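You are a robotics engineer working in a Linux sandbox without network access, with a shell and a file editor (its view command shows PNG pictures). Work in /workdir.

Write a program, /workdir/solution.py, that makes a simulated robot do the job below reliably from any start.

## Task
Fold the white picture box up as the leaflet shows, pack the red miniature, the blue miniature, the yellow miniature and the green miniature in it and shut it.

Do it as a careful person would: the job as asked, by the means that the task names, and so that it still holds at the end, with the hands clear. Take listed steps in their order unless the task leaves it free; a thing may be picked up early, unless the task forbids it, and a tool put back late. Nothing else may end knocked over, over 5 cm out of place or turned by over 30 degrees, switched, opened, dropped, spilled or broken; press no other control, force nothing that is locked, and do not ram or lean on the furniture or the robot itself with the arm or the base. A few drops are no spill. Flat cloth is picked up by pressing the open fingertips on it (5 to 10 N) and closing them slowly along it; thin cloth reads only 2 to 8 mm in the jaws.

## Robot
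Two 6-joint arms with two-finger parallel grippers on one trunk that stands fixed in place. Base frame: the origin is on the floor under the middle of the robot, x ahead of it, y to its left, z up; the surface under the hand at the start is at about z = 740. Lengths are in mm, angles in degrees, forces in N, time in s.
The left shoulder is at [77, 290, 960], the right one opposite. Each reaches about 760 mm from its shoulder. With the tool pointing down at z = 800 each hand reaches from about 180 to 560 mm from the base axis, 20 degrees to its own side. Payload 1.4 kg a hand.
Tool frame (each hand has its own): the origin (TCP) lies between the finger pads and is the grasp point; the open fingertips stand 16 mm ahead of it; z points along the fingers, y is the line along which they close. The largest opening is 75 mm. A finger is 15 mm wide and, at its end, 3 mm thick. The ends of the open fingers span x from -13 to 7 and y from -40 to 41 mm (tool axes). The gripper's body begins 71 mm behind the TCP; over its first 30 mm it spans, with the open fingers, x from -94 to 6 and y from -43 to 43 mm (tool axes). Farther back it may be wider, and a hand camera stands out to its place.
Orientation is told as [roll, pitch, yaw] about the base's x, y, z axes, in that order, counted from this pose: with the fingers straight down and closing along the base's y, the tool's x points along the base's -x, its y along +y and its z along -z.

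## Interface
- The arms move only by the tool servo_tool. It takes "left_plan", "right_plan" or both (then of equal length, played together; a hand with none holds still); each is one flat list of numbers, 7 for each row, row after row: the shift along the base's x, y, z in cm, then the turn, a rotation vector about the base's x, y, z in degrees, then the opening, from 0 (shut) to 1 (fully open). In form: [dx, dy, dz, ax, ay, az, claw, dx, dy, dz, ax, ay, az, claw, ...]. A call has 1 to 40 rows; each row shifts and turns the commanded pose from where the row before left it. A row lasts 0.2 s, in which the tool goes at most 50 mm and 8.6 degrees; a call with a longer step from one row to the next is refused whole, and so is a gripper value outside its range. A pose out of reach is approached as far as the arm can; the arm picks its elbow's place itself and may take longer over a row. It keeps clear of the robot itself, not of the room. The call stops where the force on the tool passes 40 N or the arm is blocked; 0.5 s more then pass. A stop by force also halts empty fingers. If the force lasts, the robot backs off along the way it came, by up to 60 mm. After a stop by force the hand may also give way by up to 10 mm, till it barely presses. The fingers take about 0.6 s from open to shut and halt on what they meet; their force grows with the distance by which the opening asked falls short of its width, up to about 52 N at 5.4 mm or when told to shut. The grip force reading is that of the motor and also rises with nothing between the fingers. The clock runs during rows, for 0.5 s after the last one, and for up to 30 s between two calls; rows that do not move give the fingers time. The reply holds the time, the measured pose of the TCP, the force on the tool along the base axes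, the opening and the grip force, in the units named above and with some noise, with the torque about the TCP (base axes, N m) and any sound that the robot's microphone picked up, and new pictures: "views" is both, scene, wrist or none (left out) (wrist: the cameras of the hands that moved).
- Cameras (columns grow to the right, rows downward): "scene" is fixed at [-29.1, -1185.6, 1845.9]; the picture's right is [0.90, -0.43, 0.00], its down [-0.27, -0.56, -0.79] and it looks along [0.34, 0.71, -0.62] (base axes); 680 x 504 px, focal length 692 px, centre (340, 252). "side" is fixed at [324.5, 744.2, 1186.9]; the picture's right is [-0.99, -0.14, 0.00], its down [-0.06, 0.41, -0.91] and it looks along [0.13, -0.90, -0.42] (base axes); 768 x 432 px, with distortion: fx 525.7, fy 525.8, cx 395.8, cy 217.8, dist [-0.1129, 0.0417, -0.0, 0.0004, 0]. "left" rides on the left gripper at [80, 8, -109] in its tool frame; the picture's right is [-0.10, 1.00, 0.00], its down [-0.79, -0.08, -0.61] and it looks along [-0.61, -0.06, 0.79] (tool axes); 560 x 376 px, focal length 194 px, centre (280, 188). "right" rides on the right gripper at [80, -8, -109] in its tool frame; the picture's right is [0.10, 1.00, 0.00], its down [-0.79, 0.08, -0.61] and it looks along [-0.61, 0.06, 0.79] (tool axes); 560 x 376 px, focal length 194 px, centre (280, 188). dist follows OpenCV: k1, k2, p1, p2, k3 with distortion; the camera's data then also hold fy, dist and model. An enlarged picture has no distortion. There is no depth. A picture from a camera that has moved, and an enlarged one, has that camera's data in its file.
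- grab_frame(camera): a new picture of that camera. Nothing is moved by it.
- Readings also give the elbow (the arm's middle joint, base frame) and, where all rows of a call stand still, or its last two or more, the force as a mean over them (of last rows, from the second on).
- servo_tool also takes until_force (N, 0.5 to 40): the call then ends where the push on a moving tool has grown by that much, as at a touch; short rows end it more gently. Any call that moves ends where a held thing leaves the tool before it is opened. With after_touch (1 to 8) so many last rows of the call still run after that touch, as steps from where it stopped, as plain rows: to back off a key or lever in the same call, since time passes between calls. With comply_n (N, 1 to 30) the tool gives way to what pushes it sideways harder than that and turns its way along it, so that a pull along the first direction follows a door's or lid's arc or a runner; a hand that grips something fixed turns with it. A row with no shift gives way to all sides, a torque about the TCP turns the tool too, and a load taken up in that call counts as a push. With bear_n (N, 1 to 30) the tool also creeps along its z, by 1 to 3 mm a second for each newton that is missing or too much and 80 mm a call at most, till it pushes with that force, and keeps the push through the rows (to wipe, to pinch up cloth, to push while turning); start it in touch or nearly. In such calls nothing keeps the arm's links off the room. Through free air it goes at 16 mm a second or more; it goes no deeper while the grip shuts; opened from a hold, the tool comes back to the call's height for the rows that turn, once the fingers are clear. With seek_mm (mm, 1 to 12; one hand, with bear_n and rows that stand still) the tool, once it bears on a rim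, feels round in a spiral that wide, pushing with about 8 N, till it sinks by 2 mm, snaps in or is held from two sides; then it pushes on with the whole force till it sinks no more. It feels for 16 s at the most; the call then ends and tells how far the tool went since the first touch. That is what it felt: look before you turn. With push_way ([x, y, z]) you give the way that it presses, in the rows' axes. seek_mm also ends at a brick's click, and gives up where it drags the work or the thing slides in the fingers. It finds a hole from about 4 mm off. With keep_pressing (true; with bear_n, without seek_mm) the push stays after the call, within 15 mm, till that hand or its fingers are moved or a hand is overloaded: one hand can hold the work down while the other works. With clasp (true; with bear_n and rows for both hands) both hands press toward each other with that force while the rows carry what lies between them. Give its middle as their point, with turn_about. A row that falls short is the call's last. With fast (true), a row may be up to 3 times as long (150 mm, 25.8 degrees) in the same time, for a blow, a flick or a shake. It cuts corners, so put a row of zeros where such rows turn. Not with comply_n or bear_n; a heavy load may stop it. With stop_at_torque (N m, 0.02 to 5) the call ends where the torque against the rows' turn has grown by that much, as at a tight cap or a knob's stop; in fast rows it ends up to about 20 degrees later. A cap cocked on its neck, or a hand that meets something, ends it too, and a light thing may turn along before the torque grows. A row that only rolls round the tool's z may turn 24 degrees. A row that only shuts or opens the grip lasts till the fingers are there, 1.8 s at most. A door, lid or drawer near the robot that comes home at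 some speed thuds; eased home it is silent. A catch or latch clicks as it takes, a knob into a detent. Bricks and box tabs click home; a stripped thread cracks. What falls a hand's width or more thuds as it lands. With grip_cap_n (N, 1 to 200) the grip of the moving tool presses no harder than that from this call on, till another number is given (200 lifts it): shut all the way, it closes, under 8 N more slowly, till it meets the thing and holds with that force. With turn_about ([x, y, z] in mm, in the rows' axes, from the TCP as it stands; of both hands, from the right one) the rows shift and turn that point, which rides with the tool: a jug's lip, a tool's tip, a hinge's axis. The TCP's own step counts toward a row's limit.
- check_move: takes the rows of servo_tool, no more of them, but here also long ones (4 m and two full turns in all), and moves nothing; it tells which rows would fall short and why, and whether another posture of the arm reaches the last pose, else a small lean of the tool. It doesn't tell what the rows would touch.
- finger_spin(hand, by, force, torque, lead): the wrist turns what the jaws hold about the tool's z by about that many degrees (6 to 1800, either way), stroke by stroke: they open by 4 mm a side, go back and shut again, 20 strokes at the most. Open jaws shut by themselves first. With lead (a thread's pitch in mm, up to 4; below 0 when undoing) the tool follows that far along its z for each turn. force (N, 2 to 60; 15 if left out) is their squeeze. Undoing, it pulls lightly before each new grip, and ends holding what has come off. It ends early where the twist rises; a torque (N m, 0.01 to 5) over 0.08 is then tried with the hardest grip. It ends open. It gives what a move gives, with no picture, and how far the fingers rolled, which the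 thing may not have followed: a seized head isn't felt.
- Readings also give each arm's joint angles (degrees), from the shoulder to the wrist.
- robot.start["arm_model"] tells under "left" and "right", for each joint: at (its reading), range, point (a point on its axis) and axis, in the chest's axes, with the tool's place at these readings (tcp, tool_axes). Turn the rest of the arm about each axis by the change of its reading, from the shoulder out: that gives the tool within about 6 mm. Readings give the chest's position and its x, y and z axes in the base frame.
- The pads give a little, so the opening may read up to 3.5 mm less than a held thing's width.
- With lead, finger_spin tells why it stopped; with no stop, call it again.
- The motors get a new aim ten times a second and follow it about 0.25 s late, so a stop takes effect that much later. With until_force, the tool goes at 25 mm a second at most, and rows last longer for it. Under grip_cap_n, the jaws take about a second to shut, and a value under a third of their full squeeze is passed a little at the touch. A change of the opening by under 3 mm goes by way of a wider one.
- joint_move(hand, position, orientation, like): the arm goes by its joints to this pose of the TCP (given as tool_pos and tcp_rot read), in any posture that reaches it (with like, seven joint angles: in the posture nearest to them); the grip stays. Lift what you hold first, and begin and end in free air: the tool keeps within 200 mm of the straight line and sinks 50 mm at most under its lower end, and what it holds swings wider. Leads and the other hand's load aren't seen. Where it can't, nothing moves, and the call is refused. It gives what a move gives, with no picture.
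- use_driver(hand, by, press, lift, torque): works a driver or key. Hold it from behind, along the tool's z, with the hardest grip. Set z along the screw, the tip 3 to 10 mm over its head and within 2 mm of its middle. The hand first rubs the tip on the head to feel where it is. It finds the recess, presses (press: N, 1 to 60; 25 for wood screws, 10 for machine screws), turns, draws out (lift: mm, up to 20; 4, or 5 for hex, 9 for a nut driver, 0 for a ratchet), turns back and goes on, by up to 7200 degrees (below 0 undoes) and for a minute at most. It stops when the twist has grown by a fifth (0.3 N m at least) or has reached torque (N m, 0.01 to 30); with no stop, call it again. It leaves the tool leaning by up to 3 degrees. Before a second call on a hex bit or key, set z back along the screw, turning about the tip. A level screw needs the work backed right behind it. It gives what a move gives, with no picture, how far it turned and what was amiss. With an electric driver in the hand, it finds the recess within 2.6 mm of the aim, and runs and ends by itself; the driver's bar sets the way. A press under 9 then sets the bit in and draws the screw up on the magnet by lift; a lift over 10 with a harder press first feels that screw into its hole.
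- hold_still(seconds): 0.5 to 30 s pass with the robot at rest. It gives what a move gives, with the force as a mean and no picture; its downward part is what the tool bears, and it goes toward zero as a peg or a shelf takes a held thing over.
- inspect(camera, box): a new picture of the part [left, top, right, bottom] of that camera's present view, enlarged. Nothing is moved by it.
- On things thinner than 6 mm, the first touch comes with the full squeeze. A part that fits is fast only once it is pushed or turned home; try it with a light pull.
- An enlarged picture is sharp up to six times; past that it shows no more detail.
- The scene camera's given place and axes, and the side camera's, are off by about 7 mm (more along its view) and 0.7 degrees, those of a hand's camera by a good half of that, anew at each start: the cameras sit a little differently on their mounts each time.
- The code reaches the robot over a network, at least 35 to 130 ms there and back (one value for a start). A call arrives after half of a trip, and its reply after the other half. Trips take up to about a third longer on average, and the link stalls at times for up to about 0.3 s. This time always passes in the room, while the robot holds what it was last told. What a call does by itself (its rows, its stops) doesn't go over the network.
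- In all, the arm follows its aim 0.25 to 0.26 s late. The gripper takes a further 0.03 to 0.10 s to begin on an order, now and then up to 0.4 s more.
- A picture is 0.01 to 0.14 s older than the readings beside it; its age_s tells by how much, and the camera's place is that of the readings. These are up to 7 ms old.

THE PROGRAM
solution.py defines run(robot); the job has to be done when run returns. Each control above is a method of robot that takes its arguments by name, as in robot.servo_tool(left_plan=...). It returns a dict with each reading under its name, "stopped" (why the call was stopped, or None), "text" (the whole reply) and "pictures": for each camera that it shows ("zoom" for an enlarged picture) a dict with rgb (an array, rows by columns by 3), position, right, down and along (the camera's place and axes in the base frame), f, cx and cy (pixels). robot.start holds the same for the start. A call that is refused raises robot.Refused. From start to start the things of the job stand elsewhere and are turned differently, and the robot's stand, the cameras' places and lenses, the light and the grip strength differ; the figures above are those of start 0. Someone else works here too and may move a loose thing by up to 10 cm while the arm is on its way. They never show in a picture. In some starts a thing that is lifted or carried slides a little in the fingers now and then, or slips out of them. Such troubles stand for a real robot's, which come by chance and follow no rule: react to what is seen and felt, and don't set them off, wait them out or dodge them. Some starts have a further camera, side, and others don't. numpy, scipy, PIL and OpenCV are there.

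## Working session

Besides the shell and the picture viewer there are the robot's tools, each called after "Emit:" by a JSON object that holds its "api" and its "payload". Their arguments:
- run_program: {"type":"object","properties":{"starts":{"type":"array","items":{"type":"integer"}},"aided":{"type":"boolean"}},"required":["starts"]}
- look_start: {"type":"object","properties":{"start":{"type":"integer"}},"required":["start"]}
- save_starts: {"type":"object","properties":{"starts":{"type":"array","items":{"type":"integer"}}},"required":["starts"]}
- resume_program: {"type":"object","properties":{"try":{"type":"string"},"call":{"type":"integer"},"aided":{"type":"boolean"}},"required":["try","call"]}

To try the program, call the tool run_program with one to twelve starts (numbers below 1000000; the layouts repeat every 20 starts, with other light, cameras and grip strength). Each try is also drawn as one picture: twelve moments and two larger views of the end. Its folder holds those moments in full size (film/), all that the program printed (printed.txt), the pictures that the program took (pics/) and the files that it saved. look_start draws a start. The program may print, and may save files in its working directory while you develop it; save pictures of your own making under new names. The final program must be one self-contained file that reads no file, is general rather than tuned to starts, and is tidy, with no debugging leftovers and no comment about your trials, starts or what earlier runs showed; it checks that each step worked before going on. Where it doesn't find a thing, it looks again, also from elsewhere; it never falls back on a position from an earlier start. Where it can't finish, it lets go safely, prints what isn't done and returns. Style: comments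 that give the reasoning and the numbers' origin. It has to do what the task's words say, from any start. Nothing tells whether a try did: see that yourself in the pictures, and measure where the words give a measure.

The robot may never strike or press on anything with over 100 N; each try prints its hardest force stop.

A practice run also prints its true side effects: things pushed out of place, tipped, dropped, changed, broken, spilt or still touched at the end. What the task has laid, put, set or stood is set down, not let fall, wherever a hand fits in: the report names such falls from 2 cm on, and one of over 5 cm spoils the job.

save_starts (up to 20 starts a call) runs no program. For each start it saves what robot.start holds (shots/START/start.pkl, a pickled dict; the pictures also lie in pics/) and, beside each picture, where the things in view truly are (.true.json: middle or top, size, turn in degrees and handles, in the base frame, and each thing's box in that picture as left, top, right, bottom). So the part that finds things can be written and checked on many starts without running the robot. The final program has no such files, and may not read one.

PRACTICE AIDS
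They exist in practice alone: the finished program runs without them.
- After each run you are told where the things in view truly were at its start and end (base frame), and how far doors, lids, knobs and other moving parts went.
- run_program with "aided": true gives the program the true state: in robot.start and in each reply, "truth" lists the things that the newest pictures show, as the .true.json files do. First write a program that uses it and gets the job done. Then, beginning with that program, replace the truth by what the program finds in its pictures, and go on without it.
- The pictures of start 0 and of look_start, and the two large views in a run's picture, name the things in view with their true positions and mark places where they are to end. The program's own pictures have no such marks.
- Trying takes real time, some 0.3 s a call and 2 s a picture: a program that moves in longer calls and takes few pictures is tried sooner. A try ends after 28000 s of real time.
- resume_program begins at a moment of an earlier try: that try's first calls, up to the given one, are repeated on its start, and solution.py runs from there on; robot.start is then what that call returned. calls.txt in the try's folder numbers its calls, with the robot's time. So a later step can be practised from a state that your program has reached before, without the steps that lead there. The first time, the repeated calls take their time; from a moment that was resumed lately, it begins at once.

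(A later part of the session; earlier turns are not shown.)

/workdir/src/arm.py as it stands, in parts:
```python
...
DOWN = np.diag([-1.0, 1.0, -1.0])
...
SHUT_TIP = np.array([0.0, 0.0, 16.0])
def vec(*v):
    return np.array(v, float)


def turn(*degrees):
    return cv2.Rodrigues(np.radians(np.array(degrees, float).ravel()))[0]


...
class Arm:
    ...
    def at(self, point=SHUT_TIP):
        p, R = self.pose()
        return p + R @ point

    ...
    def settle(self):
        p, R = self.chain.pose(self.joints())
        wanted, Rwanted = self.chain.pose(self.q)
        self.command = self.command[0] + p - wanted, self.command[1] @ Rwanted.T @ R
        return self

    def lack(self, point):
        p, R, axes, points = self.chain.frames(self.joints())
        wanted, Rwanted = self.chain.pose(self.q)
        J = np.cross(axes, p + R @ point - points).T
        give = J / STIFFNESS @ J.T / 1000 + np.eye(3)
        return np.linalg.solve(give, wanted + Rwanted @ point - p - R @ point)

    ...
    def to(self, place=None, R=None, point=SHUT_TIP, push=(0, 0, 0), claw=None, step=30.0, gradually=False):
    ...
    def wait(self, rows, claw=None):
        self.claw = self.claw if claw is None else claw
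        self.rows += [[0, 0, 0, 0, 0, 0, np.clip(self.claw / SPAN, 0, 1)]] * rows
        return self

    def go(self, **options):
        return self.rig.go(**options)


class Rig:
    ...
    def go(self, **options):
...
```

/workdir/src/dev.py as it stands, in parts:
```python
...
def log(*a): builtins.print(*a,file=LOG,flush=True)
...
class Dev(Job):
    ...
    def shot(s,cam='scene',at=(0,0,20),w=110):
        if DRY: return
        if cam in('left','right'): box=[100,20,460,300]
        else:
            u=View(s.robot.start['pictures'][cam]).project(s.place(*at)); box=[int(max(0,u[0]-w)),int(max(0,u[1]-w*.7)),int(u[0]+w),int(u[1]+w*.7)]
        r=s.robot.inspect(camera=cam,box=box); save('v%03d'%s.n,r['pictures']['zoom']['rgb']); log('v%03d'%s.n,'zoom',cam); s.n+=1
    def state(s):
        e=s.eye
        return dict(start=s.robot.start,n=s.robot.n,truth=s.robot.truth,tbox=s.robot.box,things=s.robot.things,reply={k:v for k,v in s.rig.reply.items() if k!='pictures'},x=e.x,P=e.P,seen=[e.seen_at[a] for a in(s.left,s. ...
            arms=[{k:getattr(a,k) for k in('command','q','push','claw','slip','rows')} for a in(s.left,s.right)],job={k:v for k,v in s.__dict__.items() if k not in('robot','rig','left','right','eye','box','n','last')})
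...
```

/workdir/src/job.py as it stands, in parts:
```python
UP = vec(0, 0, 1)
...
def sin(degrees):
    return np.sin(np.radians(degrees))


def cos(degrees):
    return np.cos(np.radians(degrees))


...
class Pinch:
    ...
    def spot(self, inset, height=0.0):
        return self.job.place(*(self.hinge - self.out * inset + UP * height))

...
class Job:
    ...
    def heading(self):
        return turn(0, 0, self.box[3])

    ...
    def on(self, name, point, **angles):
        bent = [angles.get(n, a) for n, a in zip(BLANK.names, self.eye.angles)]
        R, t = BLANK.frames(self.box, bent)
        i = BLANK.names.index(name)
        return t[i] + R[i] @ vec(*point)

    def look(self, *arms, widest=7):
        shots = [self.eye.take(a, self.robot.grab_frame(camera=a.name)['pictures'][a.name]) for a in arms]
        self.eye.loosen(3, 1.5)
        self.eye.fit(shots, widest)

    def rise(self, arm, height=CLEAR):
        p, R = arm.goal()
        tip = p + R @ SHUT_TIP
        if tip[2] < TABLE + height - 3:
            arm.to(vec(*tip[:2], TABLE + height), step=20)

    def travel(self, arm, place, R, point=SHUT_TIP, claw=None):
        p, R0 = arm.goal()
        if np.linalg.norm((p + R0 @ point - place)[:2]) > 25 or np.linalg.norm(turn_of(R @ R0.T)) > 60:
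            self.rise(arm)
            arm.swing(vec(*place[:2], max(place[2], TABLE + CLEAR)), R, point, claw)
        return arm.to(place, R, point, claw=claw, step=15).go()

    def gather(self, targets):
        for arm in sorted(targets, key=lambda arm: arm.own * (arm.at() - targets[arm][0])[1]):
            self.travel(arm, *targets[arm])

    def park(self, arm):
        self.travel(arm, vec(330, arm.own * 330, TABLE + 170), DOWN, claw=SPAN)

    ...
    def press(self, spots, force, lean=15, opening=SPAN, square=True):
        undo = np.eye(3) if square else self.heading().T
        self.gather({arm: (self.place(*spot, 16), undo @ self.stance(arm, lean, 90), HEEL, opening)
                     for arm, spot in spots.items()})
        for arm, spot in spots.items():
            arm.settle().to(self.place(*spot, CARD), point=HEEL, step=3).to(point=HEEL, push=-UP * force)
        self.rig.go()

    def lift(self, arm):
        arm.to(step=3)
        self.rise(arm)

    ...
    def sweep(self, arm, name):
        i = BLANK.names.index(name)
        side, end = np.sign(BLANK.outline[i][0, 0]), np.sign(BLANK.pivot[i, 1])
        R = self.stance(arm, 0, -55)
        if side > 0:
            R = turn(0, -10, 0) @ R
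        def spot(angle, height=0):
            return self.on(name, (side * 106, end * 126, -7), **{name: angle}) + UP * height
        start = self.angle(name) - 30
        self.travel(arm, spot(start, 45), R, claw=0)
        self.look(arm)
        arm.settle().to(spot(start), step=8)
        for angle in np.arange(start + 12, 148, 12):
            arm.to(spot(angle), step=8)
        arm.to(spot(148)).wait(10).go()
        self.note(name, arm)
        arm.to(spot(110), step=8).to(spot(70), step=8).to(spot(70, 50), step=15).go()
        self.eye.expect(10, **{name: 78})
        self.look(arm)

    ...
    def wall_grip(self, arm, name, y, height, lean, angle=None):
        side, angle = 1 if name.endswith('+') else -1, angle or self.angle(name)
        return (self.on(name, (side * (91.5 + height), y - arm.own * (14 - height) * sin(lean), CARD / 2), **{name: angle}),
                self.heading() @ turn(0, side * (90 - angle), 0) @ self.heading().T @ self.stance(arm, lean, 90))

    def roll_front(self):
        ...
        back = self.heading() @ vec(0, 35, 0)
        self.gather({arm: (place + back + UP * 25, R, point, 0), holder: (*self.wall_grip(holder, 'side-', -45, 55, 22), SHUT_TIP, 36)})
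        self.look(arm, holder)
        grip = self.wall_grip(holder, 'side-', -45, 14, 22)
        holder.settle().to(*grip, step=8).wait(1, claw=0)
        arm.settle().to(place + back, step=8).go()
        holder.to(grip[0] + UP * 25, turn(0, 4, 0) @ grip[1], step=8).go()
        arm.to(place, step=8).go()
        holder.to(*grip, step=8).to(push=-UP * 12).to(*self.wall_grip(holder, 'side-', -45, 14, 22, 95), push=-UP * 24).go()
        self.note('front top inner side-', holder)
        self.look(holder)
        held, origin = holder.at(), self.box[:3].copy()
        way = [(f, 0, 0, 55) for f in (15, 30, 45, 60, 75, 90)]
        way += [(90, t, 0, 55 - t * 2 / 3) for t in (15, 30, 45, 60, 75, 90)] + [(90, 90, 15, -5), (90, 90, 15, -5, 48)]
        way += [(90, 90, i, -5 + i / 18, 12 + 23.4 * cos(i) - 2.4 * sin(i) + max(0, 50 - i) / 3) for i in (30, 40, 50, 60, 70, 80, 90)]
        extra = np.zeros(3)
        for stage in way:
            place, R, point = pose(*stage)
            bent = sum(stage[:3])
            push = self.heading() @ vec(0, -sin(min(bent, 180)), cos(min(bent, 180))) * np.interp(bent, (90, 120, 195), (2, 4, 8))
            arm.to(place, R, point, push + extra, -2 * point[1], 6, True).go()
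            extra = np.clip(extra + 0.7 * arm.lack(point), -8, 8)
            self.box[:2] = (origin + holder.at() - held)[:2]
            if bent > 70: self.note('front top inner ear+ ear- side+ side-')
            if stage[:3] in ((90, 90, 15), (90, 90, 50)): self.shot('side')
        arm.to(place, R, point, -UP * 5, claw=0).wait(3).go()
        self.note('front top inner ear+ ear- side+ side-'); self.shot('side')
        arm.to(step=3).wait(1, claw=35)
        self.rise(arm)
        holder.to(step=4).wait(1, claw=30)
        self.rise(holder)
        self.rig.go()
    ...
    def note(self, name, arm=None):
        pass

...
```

Emit:
{"api": "resume_program", "payload": {"try": "056_start4", "call": 265, "aided": true}}

```text
start 4: the program ran to its end; ended at 492 s after 58 calls; force stops 0; side effects: none; picture: runs/058_start4/film.png
truly, at the start (base frame, mm): white picture box middle [328.0, 4.0, 741.0], turned 170.0 degrees; red miniature middle [573.0, -113.0, 754.0], turned 85.0 degrees; white picture box inside top [327.0, 3.0, 743.0], turned 170.0 degrees; blue miniature middle [585.0, -31.0, 754.0], turned 80.0 degrees; yellow miniature middle [596.0, 50.0, 754.0], turned 83.0 degrees; green miniature middle [607.0, 131.0, 754.0], turned 79.0 degrees; white picture box back wall middle [308.0, -110.0, 741.0], turned to -0.0 degrees (shut 90.0, open 0.0); white picture box inner wall middle [355.0, 164.0, 741.0], turned to 0.0 degrees (shut 90.0, open 0.0); white picture box wall top middle [351.0, 142.0, 741.0], turned to 0.0 degrees (shut 90.0, open 0.0); white picture box front wall middle [347.0, 119.0, 741.0], turned to -0.0 degrees (shut 90.0, open 0.0); white picture box left back ear middle [417.0, -128.0, 741.0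], turned to 0.0 degrees (shut 90.0, open 0.0); white picture box lid middle [289.0, -220.0, 741.0], turned to 0.0 degrees (shut 90.0, open 0.0); white picture box right back ear middle [199.0, -91.0, 741.0], turned to 0.0 degrees (shut 90.0, open 0.0); white picture box right front ear middle [238.0, 139.0, 741.0], turned to 0.0 degrees (shut 90.0, open 0.0); white picture box left front ear middle [457.0, 101.0, 741.0], turned to 0.0 degrees (shut 90.0, open 0.0); white picture box left lid wing middle [389.0, -239.0, 741.0], turned to 0.0 degrees (shut 90.0, open 0.0)
truly, at the end (base frame, mm): white picture box middle [370.0, -17.0, 742.0], turned 177.0 degrees; red miniature middle [573.0, -113.0, 754.0], turned 85.0 degrees; white picture box inside top [370.0, -19.0, 743.0], turned 177.0 degrees; blue miniature middle [585.0, -31.0, 754.0], turned 80.0 degrees; yellow miniature middle [596.0, 50.0, 754.0], turned 83.0 degrees; green miniature middle [607.0, 131.0, 754.0], turned 79.0 degrees; white picture box right side middle [275.0, -12.0, 761.0], turned to 80.2 degrees (shut 90.0, open 0.0); white picture box right back ear middle [291.0, -111.0, 764.0], turned to 77.5 degrees (shut 90.0, open 0.0); white picture box right front ear middle [304.0, 86.0, 765.0], turned to 77.1 degrees (shut 90.0, open 0.0); white picture box front wall middle [376.0, 99.0, 742.0], turned to -0.7 degrees (shut 90.0, open 0.0); white picture box wall top middle [377.0, 122.0, 743.0], turned to 22.0 degrees (shut 90.0, open 0.0); white picture box inner wall middle [379.0, 143.0, 751.0], turned to -0.8 degrees (shut 90.0, open 0.0); white picture box left front ear middle [448.0, 80.0, 765.0], turned to 72.0 degrees (shut 90.0, open 0.0); white picture box back wall middle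 [363.0, -133.0, 742.0], turned to 2.2 degrees (shut 90.0, open 0.0); white picture box left side middle [465.0, -22.0, 761.0], turned to 78.9 degrees (shut 90.0, open 0.0); white picture box left back ear middle [438.0, -121.0, 765.0], turned to 71.3 degrees (shut 90.0, open 0.0)
truly, parts that move: white picture box back wall turns from 90 (shut) to 0 (open) degrees: -0 at the start, -0 to 2.8 on the way, 2.2 at the end; white picture box inner wall turns from 90 (shut) to 0 (open) degrees: 0 at the start, -0.9 to 12.9 on the way, -0.8 at the end; white picture box wall top turns from 90 (shut) to 0 (open) degrees: 0 at the start, -0.3 to 54.5 on the way, 22 at the end; white picture box front wall turns from 90 (shut) to 0 (open) degrees: -0 at the start, -0.7 to 8.4 on the way, -0.7 at the end; white picture box left back ear turns from 90 (shut) to 0 (open) degrees: 0 at the start, 0 to 71.3 on the way, 71.3 at the end; white picture box lid turns from 90 (shut) to 0 (open) degrees: 0 at the start, 0 to 0 on the way, 0 at the end; white picture box right back ear turns from 90 (shut) to 0 (open) degrees: 0 at the start, 0 to 77.6 on the way, 77.5 at the end; white picture box right front ear turns from 90 (shut) to 0 (open) degrees: 0 at the start, 0 to 77.8 on the way, 77.1 at the end
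```

```bash
cd /workdir && ./lg 4 300
```

```text
== roll_front #265
v001 #269 lr 314/674 (365 2 741 -1) off (-4 11 1) ear+=72 heel+=71 back=3 ear-=77 side+=79 side-=76 heel-=78
    front=2 top=7 inner=6 side-=92 o2.4/0.0 g56 e (-3 -8 -1) push (0 0 -24) F (-8 -1 25)
v002 #275 r 93/140 (365 -6 741 -2) off (-2 11 1) front=2 top=7 inner=6 side-=92
    front=-0 top=22 inner=-1 ear+=72 ear-=78 side+=79 side-=92 o0.0/0.0 g38 e (-1 -5 7) push (-0 -1 1) F (2 1 -2)
    front=-0 top=22 inner=-1 ear+=72 ear-=78 side+=79 side-=92 o0.0/0.0 g38 e (-1 -1 2) push (-0 -1 -0) F (3 1 -2)
    front=-0 top=22 inner=-1 ear+=72 ear-=78 side+=79 side-=92 o0.0/0.0 g38 e (0 -2 -0) push (0 -2 -1) F (0 1 -2)
    front=-0 top=22 inner=-1 ear+=72 ear-=78 side+=79 side-=92 o0.0/0.0 g38 e (-1 -2 -3) push (-0 -2 -2) F (2 -1 -3)
    front=-0 top=22 inner=-1 ear+=72 ear-=78 side+=79 side-=92 o0.0/0.0 g38 e (-1 1 -5) push (0 -1 -3) F (-4 2 1)
    front=-0 top=22 inner=-1 ear+=72 ear-=78 side+=79 side-=92 o0.0/0.0 g38 e (-2 6 -7) push (0 0 -3) F (-0 1 0)
    front=-0 top=22 inner=-1 ear+=72 ear-=78 side+=79 side-=92 o0.0/0.0 g38 e (-3 10 -7) push (0 1 -3) F (-5 4 0)
    front=-0 top=22 inner=-1 ear+=72 ear-=78 side+=79 side-=92 o0.0/0.0 g38 e (-3 13 -5) push (0 2 -3) F (-6 5 1)
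    front=-0 top=22 inner=-1 ear+=72 ear-=78 side+=79 side-=92 o0.0/0.0 g38 e (1 7 -6) push (0 1 -3) F (2 0 1)
v003 zoom side
    front=-0 top=22 inner=-1 ear+=72 ear-=78 side+=79 side-=92 o47.5/48.0 g0 e (-0 3 -4) push (-0 0 -2) F (4 -4 -1)
v004 zoom side
    front=-0 top=22 inner=-1 ear+=72 ear-=78 side+=79 side-=92 o37.7/37.7 g0 e (-0 -0 -1) push (-0 -0 -1) F (1 -1 1)
    front=-0 top=22 inner=-1 ear+=72 ear-=78 side+=79 side-=92 o31.7/31.7 g0 e (-1 1 -1) push (-0 -0 -0) F (1 -3 1)
    front=-0 top=22 inner=-1 ear+=72 ear-=78 side+=79 side-=92 o25.7/25.2 g0 e (-0 0 0) push (-0 -0 -0) F (0 -1 2)
v005 zoom side
    front=-0 top=22 inner=-1 ear+=72 ear-=78 side+=79 side-=92 o21.6/21.6 g0 e (0 -1 -0) push (-0 -0 -0) F (2 -2 0)
    front=-0 top=22 inner=-1 ear+=72 ear-=78 side+=79 side-=92 o17.5/17.7 g0 e (-2 2 -3) push (-0 -0 -0) F (0 -1 -1)
    front=-0 top=22 inner=-1 ear+=72 ear-=78 side+=79 side-=92 o13.7/13.7 g0 e (-1 1 -1) push (-0 -0 0) F (2 -1 -1)
    front=-0 top=22 inner=-1 ear+=72 ear-=78 side+=79 side-=92 o9.4/9.6 g0 e (-1 0 -1) push (-0 -0 0) F (2 -2 -1)
    front=-0 top=22 inner=-1 ear+=72 ear-=78 side+=79 side-=92 o0.0/0.0 g39 e (-0 1 -4) push (0 0 -5) F (-0 0 0)
v006 zoom side
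v008 #322 lr 388/566 (366 -8 741 -2) off (-4 9 1) front=-1 top=22 inner=-1 side-=80
v009 zoom side
== end #323
```

```bash
cd /workdir; python3 - <<'E'
s=open('src/job.py').read()
s=s.replace(""".to(push=-UP * 12).to(*self.wall_grip(holder, 'side-', -45, 14, 22, 95), push=-UP * 24).go()
        self.note('front top inner side-', holder)
        self.look(holder)
        held, origin = holder.at(), self.box[:3].copy()
""",""".to(push=-UP * 22).go()
        self.note('front top inner side-', holder)
        self.look(holder)
        root = vec(0, 0, 30)
        held, origin = holder.at(root), self.box[:3].copy()
""")
s=s.replace("""            arm.to(place, R, point, push + extra, -2 * point[1], 6, True).go()
""","""            arm.to(place, R, point, push + extra, -2 * point[1], 6, True).go()
            if bent == 75:
                holder.to(R=self.wall_grip(holder, 'side-', -45, 14, 22, 95)[1], point=root, push=holder.push, step=4).go()
""").replace("(origin + holder.at() - held)","(origin + holder.at(root) - held)").replace("if bent > 70: self.note(","if bent > 20: self.note(")
open('src/job.py','w').write(s)
E
./mk 4 056 end roll_front
```

```text
resume try 056_start4 call 265
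dry ok
== roll_front #265
== end #322
```

Emit:
{"api": "resume_program", "payload": {"try": "056_start4", "call": 265, "aided": true}}

```text
start 4: the program ran to its end; ended at 494 s after 62 calls; force stops 0; side effects: none; picture: runs/059_start4/film.png
truly, at the start (base frame, mm): white picture box middle [328.0, 4.0, 741.0], turned 170.0 degrees; red miniature middle [573.0, -113.0, 754.0], turned 85.0 degrees; white picture box inside top [327.0, 3.0, 743.0], turned 170.0 degrees; blue miniature middle [585.0, -31.0, 754.0], turned 80.0 degrees; yellow miniature middle [596.0, 50.0, 754.0], turned 83.0 degrees; green miniature middle [607.0, 131.0, 754.0], turned 79.0 degrees; white picture box back wall middle [308.0, -110.0, 741.0], turned to -0.0 degrees (shut 90.0, open 0.0); white picture box inner wall middle [355.0, 164.0, 741.0], turned to 0.0 degrees (shut 90.0, open 0.0); white picture box wall top middle [351.0, 142.0, 741.0], turned to 0.0 degrees (shut 90.0, open 0.0); white picture box front wall middle [347.0, 119.0, 741.0], turned to -0.0 degrees (shut 90.0, open 0.0); white picture box left back ear middle [417.0, -128.0, 741.0], turned to 0.0 degrees (shut 90.0, open 0.0); white picture box lid middle [289.0, -220.0, 741.0], turned to 0.0 degrees (shut 90.0, open 0.0); white picture box right back ear middle [199.0, -91.0, 741.0], turned to 0.0 degrees (shut 90.0, open 0.0); white picture box right front ear middle [238.0, 139.0, 741.0], turned to 0.0 degrees (shut 90.0, open 0.0); white picture box left front ear middle [457.0, 101.0, 741.0], turned to 0.0 degrees (shut 90.0, open 0.0); white picture box left lid wing middle [389.0, -239.0, 741.0], turned to 0.0 degrees (shut 90.0, open 0.0)
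truly, at the end (base frame, mm): white picture box middle [379.0, -4.0, 741.0], turned 178.0 degrees; red miniature middle [573.0, -113.0, 754.0], turned 85.0 degrees; white picture box inside top [378.0, -6.0, 743.0], turned 178.0 degrees; blue miniature middle [585.0, -31.0, 754.0], turned 80.0 degrees; yellow miniature middle [596.0, 50.0, 754.0], turned 83.0 degrees; green miniature middle [607.0, 131.0, 754.0], turned 79.0 degrees; white picture box inner wall middle [383.0, 103.0, 790.0], turned to 66.2 degrees (shut 90.0, open 0.0); white picture box wall top middle [384.0, 118.0, 775.0], turned to 25.8 degrees (shut 90.0, open 0.0); white picture box front wall middle [383.0, 105.0, 757.0], turned to 51.1 degrees (shut 90.0, open 0.0); white picture box right back ear middle [301.0, -99.0, 764.0], turned to 77.5 degrees (shut 90.0, open 0.0); white picture box right side middle [284.0, 0.0, 761.0], turned to 80.1 degrees (shut 90.0, open 0.0); white picture box right front ear middle [311.0, 97.0, 765.0], turned to 78.9 degrees (shut 90.0, open 0.0); white picture box left front ear middle [453.0, 91.0, 764.0], turned to 79.9 degrees (shut 90.0, open 0.0); white picture box back wall middle [374.0, -120.0, 742.0], turned to 2.6 degrees (shut 90.0, open 0.0); white picture box left side middle [473.0, -8.0, 761.0], turned to 81.3 degrees (shut 90.0, open 0.0); white picture box left back ear middle [448.0, -107.0, 764.0], turned to 71.2 degrees (shut 90.0, open 0.0)
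truly, parts that move: white picture box back wall turns from 90 (shut) to 0 (open) degrees: -0 at the start, -0 to 3.1 on the way, 2.6 at the end; white picture box inner wall turns from 90 (shut) to 0 (open) degrees: 0 at the start, 0 to 115.4 on the way, 66.2 at the end; white picture box wall top turns from 90 (shut) to 0 (open) degrees: 0 at the start, -0.3 to 52.1 on the way, 25.8 at the end; white picture box front wall turns from 90 (shut) to 0 (open) degrees: -0 at the start, -0.2 to 90.8 on the way, 51.1 at the end; white picture box left back ear turns from 90 (shut) to 0 (open) degrees: 0 at the start, 0 to 71.3 on the way, 71.2 at the end; white picture box lid turns from 90 (shut) to 0 (open) degrees: 0 at the start, 0 to 0 on the way, 0 at the end; white picture box right back ear turns from 90 (shut) to 0 (open) degrees: 0 at the start, 0 to 77.6 on the way, 77.5 at the end; white picture box right front ear turns from 90 (shut) to 0 (open) degrees: 0 at the start, 0 to 90.1 on the way, 78.9 at the end
```

```bash
cd /workdir && ./lg 4 300
```

```text
== roll_front #265
v001 #269 lr 309/674 (365 2 741 -1) off (-4 11 1) ear+=72 heel+=71 back=3 ear-=77 side+=79 side-=76 heel-=78
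    front=5 top=3 inner=2 side-=76 o2.2/0.0 g55 e (-6 -10 -4) push (0 0 -22) F (-3 -4 26)
v002 #275 r 97/195 (364 -4 740 -2) off (-4 13 1) front=5 top=3 inner=2
    front=20 top=9 inner=8 ear+=72 ear-=77 side+=79 side-=78 o0.0/0.0 g38 e (1 3 -1) push (-0 -2 1) F (3 6 -3)
    front=34 top=8 inner=7 ear+=72 ear-=77 side+=79 side-=78 o0.0/0.0 g38 e (0 1 -2) push (-0 -3 1) F (2 3 -3)
    front=50 top=8 inner=7 ear+=76 ear-=77 side+=79 side-=78 o0.0/0.0 g38 e (0 0 -1) push (-0 -3 1) F (3 4 -2)
    front=68 top=7 inner=6 ear+=82 ear-=89 side+=76 side-=92 o0.0/0.0 g38 e (0 -1 -1) push (-0 -3 0) F (5 2 -3)
    front=83 top=7 inner=6 ear+=87 ear-=89 side+=76 side-=92 o0.0/0.0 g38 e (-2 -1 -0) push (-0 -3 0) F (2 3 -2)
    front=90 top=7 inner=6 ear+=90 ear-=90 side+=76 side-=92 o0.0/0.0 g38 e (-2 -2 -0) push (-0 -4 -1) F (-0 2 -3)
    front=91 top=12 inner=10 ear+=92 ear-=90 side+=76 side-=92 o0.0/0.0 g38 e (-2 -0 1) push (0 -4 -2) F (-3 6 1)
    front=91 top=19 inner=12 ear+=93 ear-=90 side+=76 side-=92 o0.0/0.0 g38 e (-2 1 3) push (0 -4 -3) F (-4 7 4)
    front=91 top=42 inner=12 ear+=98 ear-=90 side+=76 side-=92 o0.0/0.0 g38 e (-2 -3 1) push (0 -4 -5) F (-0 3 4)
    front=91 top=45 inner=17 ear+=99 ear-=90 side+=76 side-=92 o0.0/0.0 g38 e (-1 -1 4) push (1 -2 -7) F (-6 5 8)
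    front=91 top=39 inner=47 ear+=97 ear-=90 side+=77 side-=92 o0.0/0.0 g38 e (-1 -2 2) push (1 -0 -9) F (-5 5 9)
    front=91 top=34 inner=64 ear+=96 ear-=90 side+=77 side-=92 o0.0/0.0 g38 e (-1 -2 3) push (1 -0 -10) F (2 -0 14)
v003 zoom side
    front=86 top=36 inner=74 ear+=88 ear-=90 side+=79 side-=92 o47.0/48.0 g0 e (0 -40 0) push (1 -0 -11) F (-1 -10 8)
v004 zoom side
    front=87 top=34 inner=88 ear+=89 ear-=90 side+=80 side-=92 o36.2/37.7 g0 e (0 -30 3) push (2 4 -10) F (-3 -13 11)
    front=87 top=33 inner=93 ear+=89 ear-=90 side+=80 side-=92 o30.2/31.7 g0 e (-1 -24 5) push (3 7 -10) F (-5 -13 13)
    front=88 top=34 inner=100 ear+=89 ear-=90 side+=82 side-=92 o24.2/25.2 g0 e (2 -16 6) push (3 8 -10) F (-4 -12 13)
v005 zoom side
    front=88 top=38 inner=105 ear+=89 ear-=90 side+=83 side-=92 o21.1/21.6 g0 e (-0 -18 5) push (3 8 -11) F (-5 -11 15)
    front=89 top=43 inner=109 ear+=89 ear-=90 side+=84 side-=92 o17.0/17.7 g0 e (0 -16 5) push (4 8 -12) F (-3 -12 14)
    front=89 top=50 inner=113 ear+=89 ear-=90 side+=86 side-=92 o13.2/13.7 g0 e (1 -14 2) push (4 8 -12) F (-5 -11 10)
    front=90 top=52 inner=115 ear+=89 ear-=90 side+=86 side-=92 o9.1/9.6 g0 e (2 -12 1) push (5 8 -13) F (-5 -12 10)
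    front=89 top=46 inner=113 ear+=89 ear-=90 side+=86 side-=92 o0.0/0.0 g41 e (2 -15 0) push (0 0 -5) F (1 -4 2)
v006 zoom side
  jump (3.9 10.8 1.0)
v008 #326 lr 322/535 (374 6 740 -1) off (-5 10 1) front=51 top=26 inner=66 ear+=80 ear-=79 side+=81 side-=80
v009 zoom side
== end #327
```

```bash
cd /workdir; cat > src/x.py <<'E'
def ex(self):
        arm, holder = self.left, self.right
        def pose(front, top, inner, tilt, opening=0):
            return (self.on('inner', (-15, 164, -1), front=front, top=top, inner=inner),
                    self.heading() @ turn(-tilt, 0, 0) @ DOWN, vec(0, -opening / 2, 16))
        place, R, point = pose(4, 0, 0, 55)
        back = self.heading() @ vec(0, 35, 0)
        self.gather({arm: (place + back + UP * 25, R, point, 0), holder: (*self.wall_grip(holder, 'side-', -45, 55, 22), SHUT_TIP, 36)})
        self.look(arm, holder)
        grip = self.wall_grip(holder, 'side-', -45, 14, 22)
        holder.settle().to(*grip, step=8).wait(1, claw=0)
        arm.settle().to(place + back, step=8).go()
        holder.to(grip[0] + UP * 25, turn(0, 4, 0) @ grip[1], step=8).go()
        arm.to(place, step=8).go()
        holder.to(*grip, step=8).to(push=-UP * 22).go()
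        self.look(holder)
        root = vec(0, 0, 30)
        held, origin = holder.at(root), self.box[:3].copy()
        way = [(f, 0, 0, 55) for f in (15, 30, 45, 60, 75, 90)]
        way += [(90, t, 0, 55 - t * 2 / 3) for t in (15, 30, 45, 60)]
        extra = np.zeros(3)
        for stage in way:
            place, R, point = pose(*stage)
            bent = sum(stage[:3])
            push = self.heading() @ vec(0, -sin(min(bent, 180)), cos(min(bent, 180))) * np.interp(bent, (90, 120, 195), (2, 4, 8))
            arm.to(place, R, point, push + extra, -2 * point[1], 6, True).go()
            if bent == 75:
                holder.to(R=self.wall_grip(holder, 'side-', -45, 14, 22, 95)[1], point=root, push=holder.push, step=4).go()
            extra = np.clip(extra + 0.7 * arm.lack(point), -8, 8)
            self.box[:2] = (origin + holder.at(root) - held)[:2]
            if bent > 100: self.note('front top inner ear+ ear- side+ side-')
        pickle.dump(self.state(),open('ck_mid.pkl','wb')); log('mid',self.robot.n)
        for down in (6,8,10):
            for y in (0,4,-2,4,-2):
                arm.to(*pose(90,70,0,8),vec(0,y,-down),step=6).go()
                self.note('front top inner ear+ ear- side+ side-')
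        self.shot('side')
Dev.ex=ex
E
./mk 4 056 end ex
```

```text
resume try 056_start4 call 265
dry ok
== ex #265
mid 289
== end #319
```

Emit:
{"api": "resume_program", "payload": {"try": "056_start4", "call": 265, "aided": true}}

```text
start 4: the program ran to its end; ended at 489 s after 55 calls; force stops 0; side effects: flat box front is still touched; flat box right side is still touched; picture: runs/060_start4/film.png
truly, at the start (base frame, mm): white picture box middle [328.0, 4.0, 741.0], turned 170.0 degrees; red miniature middle [573.0, -113.0, 754.0], turned 85.0 degrees; white picture box inside top [327.0, 3.0, 743.0], turned 170.0 degrees; blue miniature middle [585.0, -31.0, 754.0], turned 80.0 degrees; yellow miniature middle [596.0, 50.0, 754.0], turned 83.0 degrees; green miniature middle [607.0, 131.0, 754.0], turned 79.0 degrees; white picture box back wall middle [308.0, -110.0, 741.0], turned to -0.0 degrees (shut 90.0, open 0.0); white picture box inner wall middle [355.0, 164.0, 741.0], turned to 0.0 degrees (shut 90.0, open 0.0); white picture box wall top middle [351.0, 142.0, 741.0], turned to 0.0 degrees (shut 90.0, open 0.0); white picture box front wall middle [347.0, 119.0, 741.0], turned to -0.0 degrees (shut 90.0, open 0.0); white picture box left back ear middle [417.0, -128.0, 741.0], turned to 0.0 degrees (shut 90.0, open 0.0); white picture box lid middle [289.0, -220.0, 741.0], turned to 0.0 degrees (shut 90.0, open 0.0); white picture box right back ear middle [199.0, -91.0, 741.0], turned to 0.0 degrees (shut 90.0, open 0.0); white picture box right front ear middle [238.0, 139.0, 741.0], turned to 0.0 degrees (shut 90.0, open 0.0); white picture box left front ear middle [457.0, 101.0, 741.0], turned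 to 0.0 degrees (shut 90.0, open 0.0); white picture box left lid wing middle [389.0, -239.0, 741.0], turned to 0.0 degrees (shut 90.0, open 0.0)
truly, at the end (base frame, mm): white picture box middle [369.0, -20.0, 741.0], turned 176.0 degrees; red miniature middle [573.0, -113.0, 754.0], turned 85.0 degrees; white picture box inside top [369.0, -22.0, 743.0], turned 176.0 degrees; blue miniature middle [585.0, -31.0, 754.0], turned 80.0 degrees; yellow miniature middle [596.0, 50.0, 754.0], turned 83.0 degrees; green miniature middle [607.0, 131.0, 754.0], turned 79.0 degrees; white picture box wall top middle [375.0, 74.0, 784.0], turned to 20.9 degrees (shut 90.0, open 0.0); white picture box inner wall middle [375.0, 66.0, 804.0], turned to 1.5 degrees (shut 90.0, open 0.0); white picture box front wall middle [376.0, 76.0, 761.0], turned to 90.7 degrees (shut 90.0, open 0.0); white picture box right side middle [279.0, -14.0, 761.0], turned to 92.5 degrees (shut 90.0, open 0.0); white picture box right back ear middle [294.0, -113.0, 760.0], turned to 77.5 degrees (shut 90.0, open 0.0); white picture box right front ear middle [309.0, 77.0, 760.0], turned to 90.2 degrees (shut 90.0, open 0.0); white picture box left front ear middle [448.0, 67.0, 766.0], turned to 93.4 degrees (shut 90.0, open 0.0); white picture box back wall middle [361.0, -136.0, 742.0], turned to 1.2 degrees (shut 90.0, open 0.0); white picture box left side middle [465.0, -27.0, 761.0], turned to 76.2 degrees (shut 90.0, open 0.0); white picture box left back ear middle [438.0, -125.0, 765.0], turned to 71.3 degrees (shut 90.0, open 0.0)
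truly, parts that move: white picture box back wall turns from 90 (shut) to 0 (open) degrees: -0 at the start, -0 to 3 on the way, 1.2 at the end; white picture box inner wall turns from 90 (shut) to 0 (open) degrees: 0 at the start, 0 to 12.5 on the way, 1.5 at the end; white picture box wall top turns from 90 (shut) to 0 (open) degrees: 0 at the start, -0.3 to 45.1 on the way, 20.9 at the end; white picture box front wall turns from 90 (shut) to 0 (open) degrees: -0 at the start, -0.2 to 90.8 on the way, 90.7 at the end; white picture box left back ear turns from 90 (shut) to 0 (open) degrees: 0 at the start, 0 to 71.3 on the way, 71.3 at the end; white picture box lid turns from 90 (shut) to 0 (open) degrees: 0 at the start, 0 to 0 on the way, 0 at the end; white picture box right back ear turns from 90 (shut) to 0 (open) degrees: 0 at the start, 0 to 77.6 on the way, 77.5 at the end; white picture box right front ear turns from 90 (shut) to 0 (open) degrees: 0 at the start, 0 to 90.2 on the way, 90.2 at the end
```

```bash
cd /workdir && ./lg 4 300
```

```text
== ex #265
v001 #269 lr 310/674 (365 2 741 -1) off (-4 11 1) ear+=72 heel+=71 back=3 ear-=77 side+=79 side-=76 heel-=78
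  jump (-1.0 -10.0 -1.0)
v002 #274 r 114/189 (365 -11 741 -2) off (-3 8 1) front=5 top=3 inner=2
    front=90 top=10 inner=7 ear+=91 ear-=90 side+=76 side-=92 o0.0/0.0 g38 e (-3 1 -2) push (-0 -4 -0) F (-1 4 -4)
    front=91 top=16 inner=12 ear+=93 ear-=90 side+=76 side-=92 o0.0/0.0 g38 e (-2 2 -1) push (0 -4 -1) F (-1 6 -2)
    front=91 top=26 inner=12 ear+=95 ear-=90 side+=76 side-=92 o0.0/0.0 g38 e (-2 3 -0) push (0 -5 -3) F (-4 8 3)
    front=91 top=45 inner=12 ear+=99 ear-=90 side+=76 side-=92 o0.0/0.0 g38 e (-2 1 -1) push (1 -5 -5) F (-3 7 5)
mid 289
    front=91 top=45 inner=12 ear+=99 ear-=90 side+=76 side-=92 o0.0/0.0 g38 e (-3 5 2) push (0 0 -6) F (-5 4 6)
    front=88 top=26 inner=2 ear+=90 ear-=90 side+=76 side-=92 o0.0/0.0 g38 e (-5 27 -4) push (0 4 -6) F (-0 1 4)
    front=91 top=25 inner=2 ear+=94 ear-=90 side+=76 side-=92 o0.0/0.0 g38 e (-6 23 -8) push (0 -2 -6) F (-6 9 4)
    front=84 top=25 inner=2 ear+=88 ear-=90 side+=76 side-=92 o0.0/0.0 g38 e (-7 31 -8) push (0 4 -6) F (-3 3 6)
    front=91 top=25 inner=2 ear+=94 ear-=90 side+=76 side-=92 o0.0/0.0 g38 e (-6 23 -8) push (0 -2 -6) F (0 6 4)
    front=91 top=25 inner=2 ear+=94 ear-=90 side+=76 side-=92 o0.0/0.0 g38 e (-6 24 -8) push (0 0 -8) F (3 3 8)
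    front=84 top=25 inner=2 ear+=88 ear-=90 side+=76 side-=92 o0.0/0.0 g38 e (-6 32 -8) push (0 4 -8) F (3 -1 8)
    front=91 top=25 inner=2 ear+=94 ear-=90 side+=76 side-=92 o0.0/0.0 g38 e (-6 23 -8) push (0 -2 -8) F (-4 8 7)
    front=84 top=25 inner=2 ear+=88 ear-=90 side+=76 side-=92 o0.0/0.0 g38 e (-6 31 -9) push (0 4 -8) F (2 0 7)
    front=91 top=26 inner=2 ear+=94 ear-=90 side+=76 side-=92 o0.0/0.0 g38 e (-6 23 -8) push (0 -2 -8) F (-1 6 7)
    front=91 top=26 inner=2 ear+=94 ear-=90 side+=76 side-=92 o0.0/0.0 g38 e (-6 24 -9) push (0 0 -10) F (2 2 9)
    front=79 top=26 inner=2 ear+=86 ear-=90 side+=76 side-=92 o0.0/0.0 g38 e (-6 34 -9) push (0 4 -10) F (4 -1 8)
    front=91 top=22 inner=2 ear+=94 ear-=90 side+=76 side-=92 o0.0/0.0 g38 e (-6 27 -14) push (0 -2 -10) F (-2 7 6)
    front=82 top=24 inner=2 ear+=87 ear-=90 side+=76 side-=92 o0.0/0.0 g38 e (-6 35 -15) push (0 4 -10) F (-2 2 4)
    front=91 top=21 inner=2 ear+=93 ear-=90 side+=76 side-=92 o0.0/0.0 g38 e (-4 27 -15) push (0 -2 -10) F (-2 7 5)
v003 zoom side
== end #320
```

```bash
cd /workdir
python3 - <<'E'
s=open('src/job.py').read()
s=s.replace("arm.to(spot(148)).wait(10).go()","arm.to(spot(148)).go()\n        self.rig.reply = self.robot.hold_still(seconds=12)")
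open('src/job.py','w').write(s)
E
cat > src/x.py <<'E'
def pre(self):
        arm, holder = self.left, self.right
        self.park(arm); self.press({holder: (0, -150)}, 20)
        for name in ('ear+','ear-'): self.sweep(arm, name)
        self.travel(arm,*self.wall_grip(arm,'side+',30,55,20),claw=30); self.look(arm)
        arm.settle().to(*self.wall_grip(arm,'side+',30,14,20),step=8).wait(1,claw=0).to(*self.wall_grip(arm,'side+',30,14,20,100),push=-UP*5,step=5).wait(25).go()
        self.note('side+')
        arm.to(*self.wall_grip(arm,'side+',30,14,20,88),step=5).wait(1,claw=24); self.rise(arm); self.lift(holder); self.rig.go(); self.look(arm)
Dev.pre=pre
def ex(self):
        arm, holder = self.left, self.right
        def pose(front, top, inner, tilt, opening=0):
            return (self.on('inner', (-15, np.interp(front,(20,70),(168,161)), -1), front=front, top=top, inner=inner),
                    self.heading() @ turn(-tilt, 0, 0) @ DOWN, vec(0, -opening / 2, 16))
        place, R, point = pose(4, 0, 0, 55)
        back = self.heading() @ vec(0, 35, 0)
        self.gather({arm: (place + back + UP * 25, R, point, 0), holder: (*self.wall_grip(holder, 'side-', -45, 55, 22), SHUT_TIP, 36)})
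        self.look(arm, holder)
        grip = self.wall_grip(holder, 'side-', -45, 14, 22)
        holder.settle().to(*grip, step=8).wait(1, claw=0)
        arm.settle().to(place + back, step=8).go()
        holder.to(grip[0] + UP * 25, turn(0, 4, 0) @ grip[1], step=8).go()
        arm.to(place, step=8).go()
        holder.to(*grip, step=8).to(push=vec(0,2,-24)).go()
        self.look(holder)
        root = vec(0, 0, 30)
        held, origin = holder.at(root), self.box[:3].copy()
        way = [(f, 0, 0, 55) for f in (15, 30, 45, 60, 75, 90)]
        way += [(90, t, 0, 55 - t * 2 / 3) for t in (15, 30, 45, 60,70,80,90)]+[(90,90,i,-5-i/2) for i in (10,20,30)]
        extra = np.zeros(3)
        for stage in way:
            place, R, point = pose(*stage)
            bent = sum(stage[:3])
            push = self.heading() @ vec(0, -sin(min(bent, 180)), cos(min(bent, 180))) * np.interp(bent, (90, 120, 180), (2, 6, 8))
            arm.to(place, R, point, push + extra, -2 * point[1], 6, True).go()
            if bent == 75:
                holder.to(R=self.wall_grip(holder, 'side-', -45, 14, 22, 95)[1], point=root, push=holder.push, step=4).go()
            extra = np.clip(extra + 0.7 * arm.lack(point), -8, 8)
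            self.box[:2] = (origin + holder.at(root) - held)[:2]
            if bent > 70: self.note('front top inner ear+ ear- side+ side-')
        self.shot('side')
Dev.ex=ex
E
./mk 4 056 end pre ex
```

```text
resume try 056_start4 call 265
dry ok
== pre #265
== ex #288
WARN ('gap', 'left', ('ex:1115',)) 29
== end #326
```

Emit:
{"api": "resume_program", "payload": {"try": "056_start4", "call": 265, "aided": true}}

```text
start 4: the program ran to its end; ended at 552 s after 62 calls; force stops 0; side effects: flat box inner is still touched; flat box right side is still touched; picture: runs/061_start4/film.png
truly, at the start (base frame, mm): white picture box middle [328.0, 4.0, 741.0], turned 170.0 degrees; red miniature middle [573.0, -113.0, 754.0], turned 85.0 degrees; white picture box inside top [327.0, 3.0, 743.0], turned 170.0 degrees; blue miniature middle [585.0, -31.0, 754.0], turned 80.0 degrees; yellow miniature middle [596.0, 50.0, 754.0], turned 83.0 degrees; green miniature middle [607.0, 131.0, 754.0], turned 79.0 degrees; white picture box back wall middle [308.0, -110.0, 741.0], turned to -0.0 degrees (shut 90.0, open 0.0); white picture box inner wall middle [355.0, 164.0, 741.0], turned to 0.0 degrees (shut 90.0, open 0.0); white picture box wall top middle [351.0, 142.0, 741.0], turned to 0.0 degrees (shut 90.0, open 0.0); white picture box front wall middle [347.0, 119.0, 741.0], turned to -0.0 degrees (shut 90.0, open 0.0); white picture box left back ear middle [417.0, -128.0, 741.0], turned to 0.0 degrees (shut 90.0, open 0.0); white picture box lid middle [289.0, -220.0, 741.0], turned to 0.0 degrees (shut 90.0, open 0.0); white picture box right back ear middle [199.0, -91.0, 741.0], turned to 0.0 degrees (shut 90.0, open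 0.0); white picture box right front ear middle [238.0, 139.0, 741.0], turned to 0.0 degrees (shut 90.0, open 0.0); white picture box left front ear middle [457.0, 101.0, 741.0], turned to 0.0 degrees (shut 90.0, open 0.0); white picture box left lid wing middle [389.0, -239.0, 741.0], turned to 0.0 degrees (shut 90.0, open 0.0)
truly, at the end (base frame, mm): white picture box middle [367.0, -20.0, 741.0], turned 177.0 degrees; red miniature middle [573.0, -113.0, 754.0], turned 85.0 degrees; white picture box inside top [367.0, -21.0, 743.0], turned 177.0 degrees; blue miniature middle [585.0, -31.0, 754.0], turned 80.0 degrees; yellow miniature middle [596.0, 50.0, 754.0], turned 83.0 degrees; green miniature middle [607.0, 131.0, 754.0], turned 79.0 degrees; white picture box inner wall middle [372.0, 51.0, 781.0], turned to 31.0 degrees (shut 90.0, open 0.0); white picture box wall top middle [373.0, 73.0, 782.0], turned to 66.0 degrees (shut 90.0, open 0.0); white picture box right side middle [277.0, -14.0, 761.0], turned to 92.5 degrees (shut 90.0, open 0.0); white picture box front wall middle [373.0, 76.0, 761.0], turned to 90.6 degrees (shut 90.0, open 0.0); white picture box right back ear middle [293.0, -113.0, 760.0], turned to 77.5 degrees (shut 90.0, open 0.0); white picture box right front ear middle [307.0, 77.0, 760.0], turned to 90.2 degrees (shut 90.0, open 0.0); white picture box left front ear middle [442.0, 65.0, 763.0], turned to 100.0 degrees (shut 90.0, open 0.0); white picture box back wall middle [360.0, -136.0, 742.0], turned to 1.2 degrees (shut 90.0, open 0.0); white picture box left side middle [461.0, -25.0, 761.0], turned to 84.2 degrees (shut 90.0, open 0.0); white picture box left back ear middle [434.0, -124.0, 763.0], turned to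 71.2 degrees (shut 90.0, open 0.0)
truly, parts that move: white picture box back wall turns from 90 (shut) to 0 (open) degrees: -0 at the start, -0 to 3.1 on the way, 1.2 at the end; white picture box inner wall turns from 90 (shut) to 0 (open) degrees: 0 at the start, 0 to 31 on the way, 31 at the end; white picture box wall top turns from 90 (shut) to 0 (open) degrees: 0 at the start, -0.3 to 66 on the way, 66 at the end; white picture box front wall turns from 90 (shut) to 0 (open) degrees: -0 at the start, -1.4 to 90.8 on the way, 90.6 at the end; white picture box left back ear turns from 90 (shut) to 0 (open) degrees: 0 at the start, 0 to 71.3 on the way, 71.2 at the end; white picture box lid turns from 90 (shut) to 0 (open) degrees: 0 at the start, -1.2 to 0.2 on the way, -1.1 at the end; white picture box right back ear turns from 90 (shut) to 0 (open) degrees: 0 at the start, 0 to 77.6 on the way, 77.5 at the end; white picture box right front ear turns from 90 (shut) to 0 (open) degrees: 0 at the start, 0 to 144.4 on the way, 90.2 at the end
```

```bash
cd /workdir && ./lg 4 300
```

```text
== pre #265
v000 #270 l 133/153 (365 -4 741 -0) off (-4 5 2) ear+=72 heel+=71 back=3 ear-=77 side+=79 side-=76 heel-=78
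    ear+=132 o0.0/0.0 g41 e (-5 4 -3) push (0 0 0) F (-4 3 2)
v001 #275 l 170/192 (365 -5 741 -0) off (-4 4 2) ear+=78
v002 #277 l 161/208 (364 -3 741 -0) off (-5 6 2) 
    ear-=144 o0.0/0.0 g41 e (0 1 -0) push (0 0 0) F (-2 2 1)
v003 #282 l 167/212 (364 -4 742 -0) off (-5 5 2) ear-=86
v004 #284 l 91/278 (367 -7 742 -1) off (-2 2 1) 
    side+=93 o3.4/0.0 g55 e (1 1 -4) push (0 0 -5) F (10 -2 2)
v005 #288 l 165/259 (367 -6 742 -1) off (-2 3 1) side+=82
== ex #288
v007 #292 lr 291/664 (366 2 742 -1) off (-3 11 1) 
  jump (-2.0 -11.0 -1.0)
v008 #297 r 110/186 (365 -11 741 -2) off (-2 9 1) front=6 top=3 inner=3
    front=73 top=6 inner=5 ear+=85 ear-=89 side+=79 side-=92 o0.0/0.0 g41 e (0 -1 -0) push (-0 -4 -0) F (3 3 -3)
    front=88 top=6 inner=5 ear+=89 ear-=89 side+=79 side-=92 o0.0/0.0 g41 e (-2 -1 -1) push (-0 -3 -1) F (3 3 -2)
    front=90 top=10 inner=7 ear+=91 ear-=90 side+=79 side-=92 o0.0/0.0 g41 e (-2 -0 -1) push (-0 -5 -1) F (2 4 -2)
    front=91 top=16 inner=11 ear+=92 ear-=90 side+=79 side-=92 o0.0/0.0 g41 e (-1 1 -1) push (-0 -6 -3) F (-1 7 -0)
    front=91 top=27 inner=11 ear+=94 ear-=90 side+=79 side-=92 o0.0/0.0 g41 e (-1 1 0) push (0 -6 -5) F (-4 8 2)
    front=91 top=45 inner=11 ear+=98 ear-=90 side+=79 side-=92 o0.0/0.0 g41 e (-1 -1 -1) push (0 -5 -6) F (-6 8 5)
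    front=91 top=54 inner=11 ear+=100 ear-=90 side+=79 side-=92 o0.0/0.0 g41 e (-1 -1 -1) push (0 -4 -7) F (-5 7 5)
    front=91 top=54 inner=12 ear+=100 ear-=90 side+=79 side-=92 o0.0/0.0 g41 e (-1 0 2) push (0 -2 -8) F (-5 6 7)
    front=91 top=55 inner=14 ear+=100 ear-=90 side+=79 side-=92 o0.0/0.0 g41 e (-1 1 5) push (0 -1 -8) F (-6 6 11)
    front=91 top=56 inner=18 ear+=100 ear-=90 side+=80 side-=92 o0.0/0.0 g42 e (-1 0 6) push (0 -1 -10) F (-5 6 10)
    front=91 top=65 inner=30 ear+=100 ear-=90 side+=84 side-=92 o0.0/0.0 g41 e (-1 -2 1) push (1 -1 -11) F (-2 4 10)
    front=91 top=66 inner=31 ear+=100 ear-=90 side+=84 side-=92 o0.0/0.0 g40 e (-1 -3 3) push (1 -1 -11) F (-4 5 11)
v009 zoom side
== end #327
```

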